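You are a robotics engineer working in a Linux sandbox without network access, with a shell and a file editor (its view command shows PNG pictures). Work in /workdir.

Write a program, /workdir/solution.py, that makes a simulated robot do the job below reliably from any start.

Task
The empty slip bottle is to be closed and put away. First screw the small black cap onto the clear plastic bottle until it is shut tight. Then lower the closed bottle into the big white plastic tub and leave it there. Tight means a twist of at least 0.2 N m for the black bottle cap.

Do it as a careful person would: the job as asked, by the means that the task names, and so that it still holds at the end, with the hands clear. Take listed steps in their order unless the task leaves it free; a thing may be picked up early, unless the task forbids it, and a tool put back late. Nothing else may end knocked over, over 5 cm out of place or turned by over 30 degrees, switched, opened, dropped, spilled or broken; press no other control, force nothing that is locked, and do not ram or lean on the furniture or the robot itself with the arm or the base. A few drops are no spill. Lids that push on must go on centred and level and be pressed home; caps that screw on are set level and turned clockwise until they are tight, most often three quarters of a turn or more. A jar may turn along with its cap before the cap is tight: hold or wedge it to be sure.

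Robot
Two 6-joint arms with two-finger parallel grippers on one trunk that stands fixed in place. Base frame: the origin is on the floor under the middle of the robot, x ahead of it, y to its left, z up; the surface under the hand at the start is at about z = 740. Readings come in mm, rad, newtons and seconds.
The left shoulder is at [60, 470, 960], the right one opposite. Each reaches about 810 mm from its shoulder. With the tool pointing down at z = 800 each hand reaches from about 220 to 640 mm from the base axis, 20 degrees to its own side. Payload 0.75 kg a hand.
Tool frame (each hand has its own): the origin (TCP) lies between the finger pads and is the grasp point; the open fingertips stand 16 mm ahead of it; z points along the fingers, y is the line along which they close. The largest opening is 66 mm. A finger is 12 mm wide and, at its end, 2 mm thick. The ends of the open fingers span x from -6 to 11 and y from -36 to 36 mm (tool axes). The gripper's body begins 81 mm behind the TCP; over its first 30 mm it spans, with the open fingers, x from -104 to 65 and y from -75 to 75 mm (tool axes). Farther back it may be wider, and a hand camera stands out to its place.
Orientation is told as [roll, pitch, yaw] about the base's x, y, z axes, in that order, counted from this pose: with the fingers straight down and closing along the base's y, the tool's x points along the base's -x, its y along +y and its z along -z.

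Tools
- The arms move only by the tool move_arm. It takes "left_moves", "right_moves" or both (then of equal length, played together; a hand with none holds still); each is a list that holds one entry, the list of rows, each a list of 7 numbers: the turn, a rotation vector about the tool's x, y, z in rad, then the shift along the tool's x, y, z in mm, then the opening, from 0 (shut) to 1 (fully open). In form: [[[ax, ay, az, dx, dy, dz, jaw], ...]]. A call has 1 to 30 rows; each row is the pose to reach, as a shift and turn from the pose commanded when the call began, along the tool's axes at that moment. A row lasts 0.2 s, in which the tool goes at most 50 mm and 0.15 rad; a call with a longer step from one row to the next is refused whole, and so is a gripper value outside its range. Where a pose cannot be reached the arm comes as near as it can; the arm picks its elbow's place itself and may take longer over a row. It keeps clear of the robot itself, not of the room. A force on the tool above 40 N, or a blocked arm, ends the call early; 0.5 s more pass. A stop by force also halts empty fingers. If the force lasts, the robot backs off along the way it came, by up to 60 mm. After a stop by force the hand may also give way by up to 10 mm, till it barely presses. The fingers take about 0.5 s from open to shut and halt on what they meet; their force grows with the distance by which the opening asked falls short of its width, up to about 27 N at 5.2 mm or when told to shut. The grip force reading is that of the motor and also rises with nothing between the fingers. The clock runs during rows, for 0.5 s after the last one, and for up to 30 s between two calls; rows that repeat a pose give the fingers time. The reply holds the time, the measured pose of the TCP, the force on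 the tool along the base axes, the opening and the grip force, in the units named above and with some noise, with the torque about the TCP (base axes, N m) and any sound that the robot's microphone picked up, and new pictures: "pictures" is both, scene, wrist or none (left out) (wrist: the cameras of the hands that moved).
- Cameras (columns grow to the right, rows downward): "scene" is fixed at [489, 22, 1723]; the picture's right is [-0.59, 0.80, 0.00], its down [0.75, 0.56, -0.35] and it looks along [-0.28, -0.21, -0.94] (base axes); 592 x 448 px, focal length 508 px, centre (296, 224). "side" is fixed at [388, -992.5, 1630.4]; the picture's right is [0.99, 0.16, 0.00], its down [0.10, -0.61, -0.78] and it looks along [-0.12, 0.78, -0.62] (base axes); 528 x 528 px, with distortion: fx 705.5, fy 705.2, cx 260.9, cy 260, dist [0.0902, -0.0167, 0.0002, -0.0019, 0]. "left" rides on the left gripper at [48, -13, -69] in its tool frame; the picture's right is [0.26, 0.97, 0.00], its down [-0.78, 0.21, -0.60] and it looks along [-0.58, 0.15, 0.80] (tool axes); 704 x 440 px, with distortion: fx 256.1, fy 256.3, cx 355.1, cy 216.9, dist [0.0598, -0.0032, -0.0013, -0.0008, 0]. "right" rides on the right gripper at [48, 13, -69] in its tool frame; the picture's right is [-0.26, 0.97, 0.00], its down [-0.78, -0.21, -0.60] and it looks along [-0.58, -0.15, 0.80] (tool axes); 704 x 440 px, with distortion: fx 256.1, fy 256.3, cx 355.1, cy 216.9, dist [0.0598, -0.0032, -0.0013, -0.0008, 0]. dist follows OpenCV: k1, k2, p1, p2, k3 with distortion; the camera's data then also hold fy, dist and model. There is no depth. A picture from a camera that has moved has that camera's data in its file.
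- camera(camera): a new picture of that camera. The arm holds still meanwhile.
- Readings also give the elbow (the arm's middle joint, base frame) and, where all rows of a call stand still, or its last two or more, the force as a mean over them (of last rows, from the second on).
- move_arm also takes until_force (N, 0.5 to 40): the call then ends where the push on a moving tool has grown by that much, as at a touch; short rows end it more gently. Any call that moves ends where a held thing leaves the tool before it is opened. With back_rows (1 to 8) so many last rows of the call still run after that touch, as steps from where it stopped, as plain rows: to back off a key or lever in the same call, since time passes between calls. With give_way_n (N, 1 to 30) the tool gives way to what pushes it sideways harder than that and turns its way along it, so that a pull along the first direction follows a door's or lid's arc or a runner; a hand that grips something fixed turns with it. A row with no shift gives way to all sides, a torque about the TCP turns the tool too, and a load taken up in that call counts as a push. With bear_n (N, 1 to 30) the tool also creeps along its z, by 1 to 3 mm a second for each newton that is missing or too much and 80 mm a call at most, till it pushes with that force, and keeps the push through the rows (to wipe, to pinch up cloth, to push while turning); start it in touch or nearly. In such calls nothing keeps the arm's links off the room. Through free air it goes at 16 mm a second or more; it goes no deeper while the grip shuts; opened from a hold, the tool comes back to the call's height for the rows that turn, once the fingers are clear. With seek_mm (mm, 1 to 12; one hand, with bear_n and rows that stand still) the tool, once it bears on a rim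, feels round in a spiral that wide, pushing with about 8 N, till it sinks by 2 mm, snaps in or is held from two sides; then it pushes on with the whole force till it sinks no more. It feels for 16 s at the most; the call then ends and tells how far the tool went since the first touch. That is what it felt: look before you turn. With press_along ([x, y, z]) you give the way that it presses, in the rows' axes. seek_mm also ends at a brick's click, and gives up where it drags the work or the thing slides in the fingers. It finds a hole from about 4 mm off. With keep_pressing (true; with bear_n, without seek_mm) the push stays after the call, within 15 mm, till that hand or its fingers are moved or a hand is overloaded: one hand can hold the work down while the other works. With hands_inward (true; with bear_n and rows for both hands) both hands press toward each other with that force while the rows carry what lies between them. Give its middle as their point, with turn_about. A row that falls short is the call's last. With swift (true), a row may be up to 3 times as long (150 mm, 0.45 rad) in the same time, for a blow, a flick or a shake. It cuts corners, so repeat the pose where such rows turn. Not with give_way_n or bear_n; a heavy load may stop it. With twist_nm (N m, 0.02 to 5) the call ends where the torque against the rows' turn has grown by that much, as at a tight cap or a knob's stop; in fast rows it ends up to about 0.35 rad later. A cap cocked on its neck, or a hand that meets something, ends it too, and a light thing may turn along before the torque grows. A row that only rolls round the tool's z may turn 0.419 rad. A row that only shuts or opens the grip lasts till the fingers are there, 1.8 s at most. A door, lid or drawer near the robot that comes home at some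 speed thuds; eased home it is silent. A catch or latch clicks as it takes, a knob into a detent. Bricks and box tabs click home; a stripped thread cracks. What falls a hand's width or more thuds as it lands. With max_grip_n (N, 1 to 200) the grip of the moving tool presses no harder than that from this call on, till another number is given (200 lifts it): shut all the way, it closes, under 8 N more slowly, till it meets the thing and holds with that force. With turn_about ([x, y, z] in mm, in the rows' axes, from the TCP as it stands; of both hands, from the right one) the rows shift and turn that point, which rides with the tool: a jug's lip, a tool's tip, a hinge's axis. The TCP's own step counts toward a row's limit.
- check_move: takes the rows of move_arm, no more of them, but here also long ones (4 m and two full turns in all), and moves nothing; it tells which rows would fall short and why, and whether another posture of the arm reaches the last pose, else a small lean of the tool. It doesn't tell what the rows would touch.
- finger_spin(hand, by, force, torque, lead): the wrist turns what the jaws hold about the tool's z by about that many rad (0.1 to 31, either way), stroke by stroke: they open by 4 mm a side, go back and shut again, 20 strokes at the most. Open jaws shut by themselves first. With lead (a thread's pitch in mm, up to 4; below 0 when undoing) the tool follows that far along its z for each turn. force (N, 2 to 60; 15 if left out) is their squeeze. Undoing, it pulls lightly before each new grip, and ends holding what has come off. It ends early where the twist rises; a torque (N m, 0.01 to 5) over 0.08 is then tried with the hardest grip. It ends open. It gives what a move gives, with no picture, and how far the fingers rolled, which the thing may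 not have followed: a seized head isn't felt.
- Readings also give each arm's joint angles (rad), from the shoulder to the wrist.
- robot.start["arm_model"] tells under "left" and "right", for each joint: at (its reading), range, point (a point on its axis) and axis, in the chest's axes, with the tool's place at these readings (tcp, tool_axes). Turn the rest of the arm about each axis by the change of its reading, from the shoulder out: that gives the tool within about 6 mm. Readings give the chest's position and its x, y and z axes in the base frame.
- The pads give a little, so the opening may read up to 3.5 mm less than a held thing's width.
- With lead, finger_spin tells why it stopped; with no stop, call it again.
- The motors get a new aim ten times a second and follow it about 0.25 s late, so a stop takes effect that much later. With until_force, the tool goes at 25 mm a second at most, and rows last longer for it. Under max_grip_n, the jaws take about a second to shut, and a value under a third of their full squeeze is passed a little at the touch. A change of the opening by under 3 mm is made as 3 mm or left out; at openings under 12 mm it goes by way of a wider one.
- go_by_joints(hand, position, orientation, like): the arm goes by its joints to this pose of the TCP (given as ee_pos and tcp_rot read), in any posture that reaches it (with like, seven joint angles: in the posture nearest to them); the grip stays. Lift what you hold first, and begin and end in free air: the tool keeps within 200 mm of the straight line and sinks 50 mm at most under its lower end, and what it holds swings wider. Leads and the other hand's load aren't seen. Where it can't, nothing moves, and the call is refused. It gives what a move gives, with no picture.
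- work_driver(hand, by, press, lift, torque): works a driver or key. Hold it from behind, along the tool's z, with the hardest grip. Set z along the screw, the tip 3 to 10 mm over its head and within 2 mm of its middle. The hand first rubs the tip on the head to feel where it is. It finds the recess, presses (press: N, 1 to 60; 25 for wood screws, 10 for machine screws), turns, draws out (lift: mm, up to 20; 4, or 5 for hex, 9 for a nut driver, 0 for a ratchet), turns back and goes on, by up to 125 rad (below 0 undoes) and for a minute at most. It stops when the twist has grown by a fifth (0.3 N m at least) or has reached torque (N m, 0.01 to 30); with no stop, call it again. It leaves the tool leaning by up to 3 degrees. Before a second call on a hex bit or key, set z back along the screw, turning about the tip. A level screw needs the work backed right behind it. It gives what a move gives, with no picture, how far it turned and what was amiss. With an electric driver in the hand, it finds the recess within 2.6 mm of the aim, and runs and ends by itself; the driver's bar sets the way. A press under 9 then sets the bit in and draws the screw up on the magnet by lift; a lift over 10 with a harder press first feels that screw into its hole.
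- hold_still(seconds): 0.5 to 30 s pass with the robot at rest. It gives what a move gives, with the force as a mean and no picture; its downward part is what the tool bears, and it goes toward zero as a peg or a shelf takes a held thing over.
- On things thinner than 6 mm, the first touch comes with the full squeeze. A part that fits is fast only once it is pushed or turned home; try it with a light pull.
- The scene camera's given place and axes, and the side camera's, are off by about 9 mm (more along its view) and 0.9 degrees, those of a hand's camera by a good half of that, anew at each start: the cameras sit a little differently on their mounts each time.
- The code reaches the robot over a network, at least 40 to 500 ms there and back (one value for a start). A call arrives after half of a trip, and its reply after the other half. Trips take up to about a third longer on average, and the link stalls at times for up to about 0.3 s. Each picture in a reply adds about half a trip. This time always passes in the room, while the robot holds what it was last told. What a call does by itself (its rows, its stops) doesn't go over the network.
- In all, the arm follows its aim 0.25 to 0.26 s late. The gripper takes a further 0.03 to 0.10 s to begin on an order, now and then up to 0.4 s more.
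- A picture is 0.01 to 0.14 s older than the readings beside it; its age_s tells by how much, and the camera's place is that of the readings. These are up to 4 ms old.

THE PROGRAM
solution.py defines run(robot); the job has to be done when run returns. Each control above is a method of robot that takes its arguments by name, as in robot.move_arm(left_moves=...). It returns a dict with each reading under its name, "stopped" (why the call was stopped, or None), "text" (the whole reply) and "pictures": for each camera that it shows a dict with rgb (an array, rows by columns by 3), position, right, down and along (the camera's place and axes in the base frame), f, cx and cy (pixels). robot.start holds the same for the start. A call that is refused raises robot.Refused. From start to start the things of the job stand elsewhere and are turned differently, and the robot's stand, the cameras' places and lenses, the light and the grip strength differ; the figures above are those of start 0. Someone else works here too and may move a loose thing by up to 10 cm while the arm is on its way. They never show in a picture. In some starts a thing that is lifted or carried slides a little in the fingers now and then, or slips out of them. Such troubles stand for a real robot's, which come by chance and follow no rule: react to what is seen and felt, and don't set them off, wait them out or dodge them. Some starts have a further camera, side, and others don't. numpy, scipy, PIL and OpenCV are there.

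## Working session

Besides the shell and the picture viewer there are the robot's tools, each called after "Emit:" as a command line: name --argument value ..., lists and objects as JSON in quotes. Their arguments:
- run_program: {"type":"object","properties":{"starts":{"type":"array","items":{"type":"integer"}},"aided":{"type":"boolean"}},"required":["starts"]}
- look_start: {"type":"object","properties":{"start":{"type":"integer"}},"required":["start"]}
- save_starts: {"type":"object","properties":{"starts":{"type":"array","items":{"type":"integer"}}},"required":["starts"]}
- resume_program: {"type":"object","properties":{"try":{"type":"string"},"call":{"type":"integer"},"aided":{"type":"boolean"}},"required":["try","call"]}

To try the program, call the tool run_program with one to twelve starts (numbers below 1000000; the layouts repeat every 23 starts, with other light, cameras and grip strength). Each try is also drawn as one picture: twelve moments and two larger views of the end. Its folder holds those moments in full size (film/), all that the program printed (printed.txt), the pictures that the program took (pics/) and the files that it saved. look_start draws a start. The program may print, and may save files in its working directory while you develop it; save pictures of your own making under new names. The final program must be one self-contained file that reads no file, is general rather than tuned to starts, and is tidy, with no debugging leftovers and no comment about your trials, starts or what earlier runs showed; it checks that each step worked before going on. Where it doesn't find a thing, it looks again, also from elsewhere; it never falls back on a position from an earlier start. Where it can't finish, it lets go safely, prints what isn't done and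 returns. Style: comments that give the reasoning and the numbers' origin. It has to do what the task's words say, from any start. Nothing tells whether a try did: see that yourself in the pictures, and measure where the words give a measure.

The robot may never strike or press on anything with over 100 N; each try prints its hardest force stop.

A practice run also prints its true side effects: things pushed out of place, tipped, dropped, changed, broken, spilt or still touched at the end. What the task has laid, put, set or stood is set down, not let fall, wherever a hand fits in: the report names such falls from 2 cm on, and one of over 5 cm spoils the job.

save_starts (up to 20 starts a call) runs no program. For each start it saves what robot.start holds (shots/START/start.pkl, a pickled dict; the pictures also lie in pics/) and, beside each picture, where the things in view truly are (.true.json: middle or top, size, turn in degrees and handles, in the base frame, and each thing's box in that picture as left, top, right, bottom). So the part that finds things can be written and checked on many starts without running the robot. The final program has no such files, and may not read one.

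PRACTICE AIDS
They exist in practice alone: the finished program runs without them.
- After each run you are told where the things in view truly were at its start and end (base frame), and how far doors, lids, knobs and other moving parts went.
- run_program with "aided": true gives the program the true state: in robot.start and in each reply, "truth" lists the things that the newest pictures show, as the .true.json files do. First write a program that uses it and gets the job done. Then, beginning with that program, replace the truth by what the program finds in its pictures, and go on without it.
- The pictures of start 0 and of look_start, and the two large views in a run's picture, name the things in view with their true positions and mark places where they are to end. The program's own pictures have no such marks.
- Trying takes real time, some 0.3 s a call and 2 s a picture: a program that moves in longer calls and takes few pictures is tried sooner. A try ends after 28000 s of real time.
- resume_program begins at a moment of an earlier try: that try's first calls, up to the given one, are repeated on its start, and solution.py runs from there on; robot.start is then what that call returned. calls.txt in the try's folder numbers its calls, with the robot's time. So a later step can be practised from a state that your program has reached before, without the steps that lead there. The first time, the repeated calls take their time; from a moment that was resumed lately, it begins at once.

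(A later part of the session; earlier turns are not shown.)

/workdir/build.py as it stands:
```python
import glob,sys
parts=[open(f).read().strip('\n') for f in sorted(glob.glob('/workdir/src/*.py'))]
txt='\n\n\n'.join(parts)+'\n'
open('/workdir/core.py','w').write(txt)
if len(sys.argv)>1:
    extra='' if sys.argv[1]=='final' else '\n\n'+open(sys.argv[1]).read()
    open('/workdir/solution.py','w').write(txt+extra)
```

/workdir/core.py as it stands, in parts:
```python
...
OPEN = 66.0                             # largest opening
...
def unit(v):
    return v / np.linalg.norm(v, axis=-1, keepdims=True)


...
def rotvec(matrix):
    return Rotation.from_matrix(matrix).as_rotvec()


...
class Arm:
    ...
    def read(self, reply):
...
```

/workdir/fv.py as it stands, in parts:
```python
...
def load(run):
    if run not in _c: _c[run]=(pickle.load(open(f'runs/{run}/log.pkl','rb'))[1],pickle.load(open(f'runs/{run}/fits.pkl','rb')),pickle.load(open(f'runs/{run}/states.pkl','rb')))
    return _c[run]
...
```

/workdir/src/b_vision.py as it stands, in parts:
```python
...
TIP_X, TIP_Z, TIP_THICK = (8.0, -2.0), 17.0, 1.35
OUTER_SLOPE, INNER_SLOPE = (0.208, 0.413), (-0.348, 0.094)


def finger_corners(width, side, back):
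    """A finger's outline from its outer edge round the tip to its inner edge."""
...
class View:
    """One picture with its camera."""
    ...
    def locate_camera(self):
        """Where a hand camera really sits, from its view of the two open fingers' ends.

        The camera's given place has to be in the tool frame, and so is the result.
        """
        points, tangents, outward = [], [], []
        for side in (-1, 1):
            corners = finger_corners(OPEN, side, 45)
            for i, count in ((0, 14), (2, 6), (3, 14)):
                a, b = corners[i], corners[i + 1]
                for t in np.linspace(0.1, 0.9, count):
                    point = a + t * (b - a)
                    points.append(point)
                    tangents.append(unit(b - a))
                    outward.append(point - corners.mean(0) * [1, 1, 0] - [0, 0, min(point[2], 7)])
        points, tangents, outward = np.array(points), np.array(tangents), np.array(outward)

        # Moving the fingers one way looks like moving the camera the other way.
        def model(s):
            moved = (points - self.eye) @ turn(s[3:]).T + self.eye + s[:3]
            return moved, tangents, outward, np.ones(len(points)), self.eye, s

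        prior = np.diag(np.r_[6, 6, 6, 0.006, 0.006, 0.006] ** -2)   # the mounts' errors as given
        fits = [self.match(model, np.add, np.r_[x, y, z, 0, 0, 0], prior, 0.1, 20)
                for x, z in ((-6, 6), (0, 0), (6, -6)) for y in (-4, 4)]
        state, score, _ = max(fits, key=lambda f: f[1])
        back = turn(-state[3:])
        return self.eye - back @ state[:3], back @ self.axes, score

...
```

View /workdir/v/t.png

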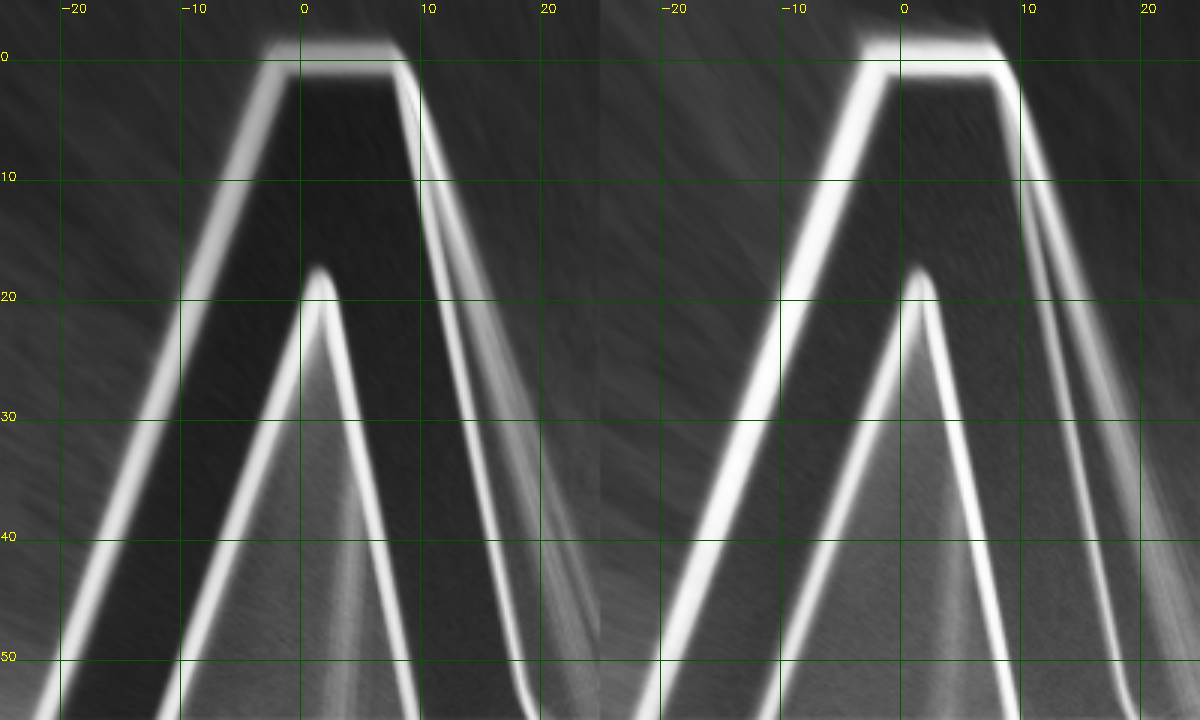

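```bash
cd /workdir; python3 - <<'E'
p='src/b_vision.py'; s=open(p).read()
s=s.replace('''OUTER_SLOPE, INNER_SLOPE = (0.208, 0.413), (-0.348, 0.094)
''','''OUTER_SLOPE, INNER_SLOPE = (0.208, 0.413), (-0.348, 0.094)
# The corners of the wedge-shaped window in its inner face, as x and distance from the tip.
WINDOW = [(7.2, 45.0), (1.9, 17.8), (-7.75, 45.0)]
''')
a=s.index('        points, tangents, outward = [], [], []\n        for side'); b=s.index('        # Moving the fingers one way')
s=s[:a]+'''        points, tangents, outward, signs = [], [], [], []
        for side in (-1, 1):
            corners = finger_corners(OPEN, side, 45)
            window = np.array([[x, side * (OPEN / 2 + back * INNER_SLOPE[1]), TIP_Z - back]
                               for x, back in WINDOW])
            for (a, b), count in ((corners[:2], 14), (corners[2:4], 8), (corners[3:], 14),
                                  (window[:2], 10), (window[1:], 10)):
                for t in np.linspace(0.1, 0.9, count):
                    point = a + t * (b - a)
                    points.append(point)
                    tangents.append(unit(b - a))
                    outward.append(point - corners.mean(0) * [1, 1, 0] - [0, 0, min(point[2], 7)])
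        points, tangents, outward = np.array(points), np.array(tangents), np.array(outward)

'''+s[b:]
s=s.replace("points, tangents, outward, signs = [], [], [], []","points, tangents, outward = [], [], []")
s=s.replace("return moved, tangents, outward, np.ones(len(points)), self.eye, s","return moved, tangents, outward, np.zeros(len(points)), self.eye, s")
open(p,'w').write(s)
E
python3 build.py; cat > z5.py <<'E'
from core import *
import pickle,sys,time
np.set_printoptions(precision=1,suppress=True,linewidth=200)
D=pickle.load(open('cal.pkl','rb')); E=[]; t=time.time()
for run,h,P in D[int(sys.argv[1])::2]:
    ref=max((l for _,l in P),key=lambda l:l[2]); L=[View(p).locate_camera() for p,_ in P]
    print(run,h[0],ref[0],*[f'{l[0]-ref[0]} {np.degrees(np.linalg.norm(rotvec(l[1]@ref[1].T))):.1f}d {l[2]:.2f}' for l in L],sep='|')
print(time.time()-t)
E
export OMP_NUM_THREADS=1; python3 z5.py 0 > v/a.txt & python3 z5.py 1 > v/b.txt; wait; cat v/a.txt v/b.txt
```

```text
014_start0|l|[ 49.6 -10.8 -67.3]|[-0.   0.1  0.1] 0.0d 0.86|[-0.1  0.1  0. ] 0.0d 0.86|[-0.1  0.1 -0. ] 0.1d 0.86|[-0.1  0.   0.1] 0.1d 0.89
014_start1|l|[ 40.6 -14.6 -60. ]|[-0.1  0.2 -0.1] 0.2d 0.81|[ 0.1  0.5 -0.4] 0.3d 0.80|[ 0.1  0.5 -0.4] 0.3d 0.80|[ 0.1  0.5 -0.5] 0.3d 0.80
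014_start10|l|[ 50.5 -14.8 -70.5]|[0.  0.1 0.1] 0.0d 0.90|[ 0.   0.2 -0. ] 0.1d 0.89|[0.  0.1 0.1] 0.0d 0.88|[-0.   0.1 -0.1] 0.1d 0.92
014_start12|l|[ 53.9 -13.6 -78.4]|[ 0.1  0.7 -0.1] 0.3d 0.94|[0.2 0.7 0. ] 0.3d 0.90|[-0.   0.6 -0.4] 0.3d 0.85|[ 0.2  0.8 -0.5] 0.4d 0.91
014_start13|l|[ 52.9 -13.1 -68.7]|[0.  0.2 0. ] 0.1d 0.83|[ 0.   0.3 -0.2] 0.2d 0.89|[ 0.   0.3 -0.2] 0.1d 0.87|[ 0.   0.3 -0.2] 0.2d 0.88
014_start2|l|[ 51.5 -11.9 -67.6]|[ 0.2  0.5 -0.1] 0.2d 0.88|[ 0.1  0.5 -0.5] 0.2d 0.86|[ 0.2  0.5 -0.6] 0.3d 0.82|[ 0.2  0.6 -0.8] 0.3d 0.73
014_start4|l|[ 46.3 -16.9 -66.3]|[-0.   0.1  0.1] 0.1d 0.88|[ 0.1  0.3 -0.1] 0.1d 0.94|[ 0.   0.2 -0.2] 0.1d 0.95|[ 0.   0.2 -0.2] 0.1d 0.96
014_start5|l|[ 45.6 -13.8 -72.6]|[-0.1  0.4  0. ] 0.2d 0.82|[-0.1  0.4 -0.5] 0.3d 0.72|[-0.   0.5 -0.6] 0.3d 0.73|[-0.   0.5 -0.6] 0.3d 0.69
014_start6|l|[ 51.1 -10.6 -81. ]|[0.  0.4 0.2] 0.1d 0.90|[-0.1  0.4 -0.3] 0.2d 0.89|[ 0.   0.4 -0.4] 0.2d 0.90|[ 0.1  0.5 -0.6] 0.3d 0.93
014_start7|l|[ 45.3 -11.1 -67.5]|[-0.1  0.2  0.1] 0.1d 0.86|[ 0.   0.3 -0.2] 0.2d 0.83|[ 0.1  0.4 -0.2] 0.3d 0.84|[ 0.1  0.4 -0.3] 0.2d 0.84
014_start8|l|[ 47.9 -16.3 -69.2]|[ 0.   0.4 -0.1] 0.2d 0.89|[ 0.   0.4 -0.1] 0.2d 0.85|[ 0.1  0.6 -0.4] 0.3d 0.85|[ 0.1  0.6 -0.5] 0.4d 0.84
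014_start9|l|[ 50.6 -16.  -72.7]|[-0.   0.4 -0. ] 0.2d 0.89|[ 0.1  0.5 -0.4] 0.3d 0.84|[ 0.1  0.5 -0.4] 0.3d 0.85|[ 0.1  0.5 -0.4] 0.3d 0.85
015_start10|l|[ 50.6 -14.8 -70.5]|[-0.   0.1  0.1] 0.0d 0.90|[ 0.   0.2 -0.1] 0.1d 0.89|[ 0.   0.2 -0. ] 0.1d 0.92|[ 0.   0.2 -0. ] 0.1d 0.93
015_start11|l|[ 44.2 -15.  -67.4]|[-0.1  0.3  0.1] 0.1d 0.86|[-0.   0.4 -0.2] 0.3d 0.89|[ 0.   0.5 -0.2] 0.3d 0.94|[ 0.   0.5 -0.3] 0.3d 0.94
015_start14|l|[ 57.7 -11.3 -75.5]|[0.1 0.6 0. ] 0.3d 0.89|[ 0.2  0.4 -0.3] 0.3d 0.72|[ 0.2  0.5 -0.5] 0.3d 0.71|[ 0.3  0.5 -0.6] 0.3d 0.72
015_start15|l|[ 50.  -16.2 -68.8]|[ 0.1  0.4 -0.1] 0.2d 0.88|[ 0.1  0.3 -0.4] 0.2d 0.83|[ 0.1  0.4 -0.7] 0.3d 0.78|[ 0.2  0.6 -0.9] 0.4d 0.76
015_start16|l|[ 52.1  -9.8 -73.2]|[-0.1  0.1  0.1] 0.1d 0.84|[-0.1  0.1 -0.1] 0.1d 0.69|[ 0.   0.1 -0.2] 0.1d 0.74|[-0.   0.1 -0.2] 0.0d 0.77
015_start17|l|[ 44.5 -16.9 -70.9]|[-0.   0.4 -0.1] 0.2d 0.95|[-0.1  0.3  0. ] 0.2d 0.91|[ 0.   0.4 -0.2] 0.2d 0.95|[-0.   0.4 -0.2] 0.2d 0.94
015_start19|l|[ 48.  -17.9 -72.5]|[-0.   0.3 -0.1] 0.1d 0.91|[ 0.1  0.4 -0.2] 0.2d 0.88|[ 0.1  0.4 -0.2] 0.2d 0.89|[ 0.1  0.4 -0.2] 0.2d 0.90
015_start20|l|[ 51.8 -14.  -76.1]|[-0.1  0.1  0.1] 0.1d 0.88|[ 0.1  0.  -0.2] 0.1d 0.80|[ 0.   0.2 -0.2] 0.1d 0.82|[ 0.   0.2 -0.3] 0.1d 0.82
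015_start21|l|[ 42.1 -10.9 -58.1]|[-0.3  0.1  0.4] 0.2d 0.89|[-0.2 -0.   0.2] 0.1d 0.84|[-0.2  0.1  0.2] 0.1d 0.80|[-0.1  0.2  0.2] 0.2d 0.82
015_start22|l|[ 47.8 -12.4 -64.7]|[-0.1  0.2  0.1] 0.1d 0.86|[ 0.   0.3 -0.2] 0.2d 0.87|[ 0.1  0.4 -0.3] 0.2d 0.88|[ 0.1  0.5 -0.3] 0.3d 0.87
015_start23|l|[ 44.3 -10.3 -74.2]|[-0.1  0.2  0.1] 0.1d 0.87|[-0.1  0.1  0.1] 0.1d 0.89|[-0.1  0.1  0.1] 0.1d 0.86|[-0.1  0.2  0.1] 0.1d 0.83
015_start24|l|[ 43.7  -6.  -67.8]|[-0.1  0.2  0. ] 0.1d 0.95|[-0.1  0.2 -0.2] 0.1d 0.87|[-0.   0.2 -0.2] 0.1d 0.86|[-0.1  0.2 -0.2] 0.1d 0.87
68.79291296005249
014_start0|r|[ 45.1  14.3 -62.1]|[ 0.2 -0.5 -0.3] 0.3d 0.87|[ 0.2 -0.4 -0.3] 0.2d 0.80|[-0.  -0.2 -0.2] 0.1d 0.92|[-0.  -0.2 -0.3] 0.2d 0.92
014_start1|r|[ 47.7  14.4 -62.3]|[ 0.2 -0.4 -0.3] 0.2d 0.91|[ 0.  -0.2 -0.2] 0.1d 0.97|[ 0.  -0.2 -0.2] 0.1d 0.97|[ 0.  -0.2 -0.2] 0.1d 0.97
014_start10|r|[ 53.1  16.8 -70.2]|[ 0.1 -0.2 -0.2] 0.1d 0.84|[ 0.1 -0.1 -0.2] 0.1d 0.86|[ 0.  -0.2 -0.1] 0.1d 0.89|[ 0.  -0.1 -0. ] 0.1d 0.88
014_start12|r|[ 44.   10.5 -64.2]|[ 0.1 -0.2 -0.2] 0.1d 0.92|[-0.  -0.1 -0.1] 0.1d 0.92|[ 0.  -0.1 -0.2] 0.1d 0.88|[ 0.  -0.1 -0.2] 0.0d 0.82
014_start13|r|[ 42.8  17.  -53.4]|[  5.3  -3.7 -13.8] 1.6d 0.92
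014_start2|r|[ 53.   16.1 -76.9]|[ 0.2 -0.5 -0.2] 0.3d 0.87|[ 0.1 -0.4 -0.2] 0.2d 0.91|[ 0.  -0.4 -0.2] 0.2d 0.94|[ 0.  -0.3 -0.2] 0.2d 0.93
014_start4|r|[ 46.7  10.5 -65.2]|[ 0.2 -0.5 -0.5] 0.2d 0.87|[ 0.2 -0.1 -0.4] 0.1d 0.84|[ 0.  -0.2 -0.2] 0.1d 0.95|[-0.  -0.1 -0.2] 0.1d 0.94
014_start5|r|[ 43.1  10.6 -65.5]|[ 0.1 -0.4 -0.1] 0.2d 0.92|[-0.  -0.3 -0.1] 0.2d 0.96|[-0.  -0.2 -0.1] 0.1d 0.96|[-0.  -0.3 -0.1] 0.2d 0.96
014_start6|r|[ 49.2  16.  -67. ]|[ 0.1 -0.3 -0.2] 0.2d 0.92|[ 0.  -0.3 -0.2] 0.2d 0.94|[ 0.  -0.3 -0.2] 0.2d 0.96|[ 0.  -0.3 -0.2] 0.1d 0.96
014_start7|r|[ 50.3   8.1 -71.6]|[ 0.1 -0.4  0. ] 0.2d 0.87|[-0.  -0.2 -0.1] 0.1d 0.96|[ 0.  -0.2 -0.1] 0.1d 0.94|[ 0.  -0.2 -0.1] 0.1d 0.94
014_start8|r|[ 51.5  10.  -73.2]|[ 0.2 -0.4 -0.2] 0.2d 0.91|[ 0.1 -0.2 -0.1] 0.1d 0.97|[ 0.1 -0.3 -0.1] 0.1d 0.96|[ 0.2 -0.3 -0.3] 0.2d 0.87
014_start9|r|[ 46.1  10.1 -70.1]|[ 0.2 -0.4 -0.3] 0.2d 0.87|[ 0.1 -0.2 -0.3] 0.1d 0.85|[-0.  -0.2 -0.2] 0.1d 0.96|[ 0.  -0.2 -0.2] 0.1d 0.95
015_start10|r|[ 53.   16.9 -70.2]|[ 0.2 -0.3 -0.1] 0.2d 0.84|[ 0.1 -0.3 -0. ] 0.1d 0.91|[ 0.1 -0.2 -0. ] 0.1d 0.90|[ 0.  -0.2 -0.1] 0.1d 0.93
015_start11|r|[ 45.1  19.2 -74.1]|[ 0.1 -0.3 -0.3] 0.2d 0.90|[-0.1 -0.2 -0.1] 0.1d 0.91|[-0.1 -0.2 -0.2] 0.1d 0.91|[-0.  -0.3 -0.2] 0.2d 0.92
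015_start14|r|[ 41.1  13.4 -65.5]|[-0.2 -0.2  0.5] 0.2d 0.85|[-0.3 -0.1  0.5] 0.2d 0.93|[-0.3 -0.1  0.5] 0.1d 0.92|[-0.3 -0.1  0.5] 0.1d 0.91
015_start15|r|[ 46.2   9.4 -59.5]|[ 0.1 -0.4 -0.1] 0.2d 0.87|[ 0.  -0.2 -0.1] 0.1d 0.91|[-0.  -0.1 -0.1] 0.1d 0.95|[-0.  -0.2 -0.1] 0.1d 0.95
015_start16|r|[ 45.4  16.2 -67.6]|[ 0.1 -0.4 -0.3] 0.2d 0.93|[ 0.  -0.4 -0.2] 0.2d 0.94|[ 0.  -0.3 -0.2] 0.2d 0.96|[ 0.  -0.3 -0.2] 0.2d 0.96
015_start17|r|[ 43.3  13.7 -64.3]|[ 0.  -0.  -0.1] 0.0d 0.86|[-0.   0.  -0.2] 0.1d 0.93|[ 0.   0.  -0.2] 0.1d 0.84|[ 0.  -0.  -0.1] 0.1d 0.90
015_start19|r|[ 46.6  14.6 -70.1]|[ 0.2 -0.4 -0.2] 0.2d 0.86|[ 0.  -0.2 -0.2] 0.1d 0.91|[-0.1 -0.1 -0.1] 0.1d 0.91|[-0.1 -0.1 -0.2] 0.1d 0.92
015_start20|r|[ 48.3  16.6 -77.8]|[ 0.  -0.2 -0.2] 0.1d 0.85|[-0.  -0.2 -0.1] 0.1d 0.96|[-0.  -0.2 -0.1] 0.1d 0.96|[-0.  -0.2 -0.2] 0.1d 0.96
015_start21|r|[ 48.3  11.1 -60. ]|[ 0.2 -0.4 -0.3] 0.2d 0.87|[ 0.1 -0.3 -0.1] 0.2d 0.91|[ 0.1 -0.3 -0.1] 0.2d 0.90|[ 0.1 -0.3 -0.1] 0.2d 0.90
015_start22|r|[ 41.9  17.6 -69.8]|[ 0.1 -0.3 -0.4] 0.2d 0.90|[-0.1 -0.2 -0.2] 0.2d 0.90|[-0.1 -0.3 -0.2] 0.2d 0.91|[-0.1 -0.3 -0.3] 0.2d 0.91
015_start23|r|[ 46.9  15.6 -74. ]|[ 0.2 -0.5 -0.3] 0.3d 0.87|[ 0.1 -0.3 -0.2] 0.2d 0.91|[ 0.  -0.3 -0.2] 0.2d 0.93|[ 0.  -0.2 -0.3] 0.1d 0.92
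015_start24|r|[ 50.7  13.6 -76.7]|[ 0.  -0.4  0. ] 0.2d 0.93|[-0.1 -0.4 -0.2] 0.2d 0.94|[-0.1 -0.3 -0.2] 0.2d 0.94|[-0.  -0.4 -0.2] 0.2d 0.93
60.69888138771057
```

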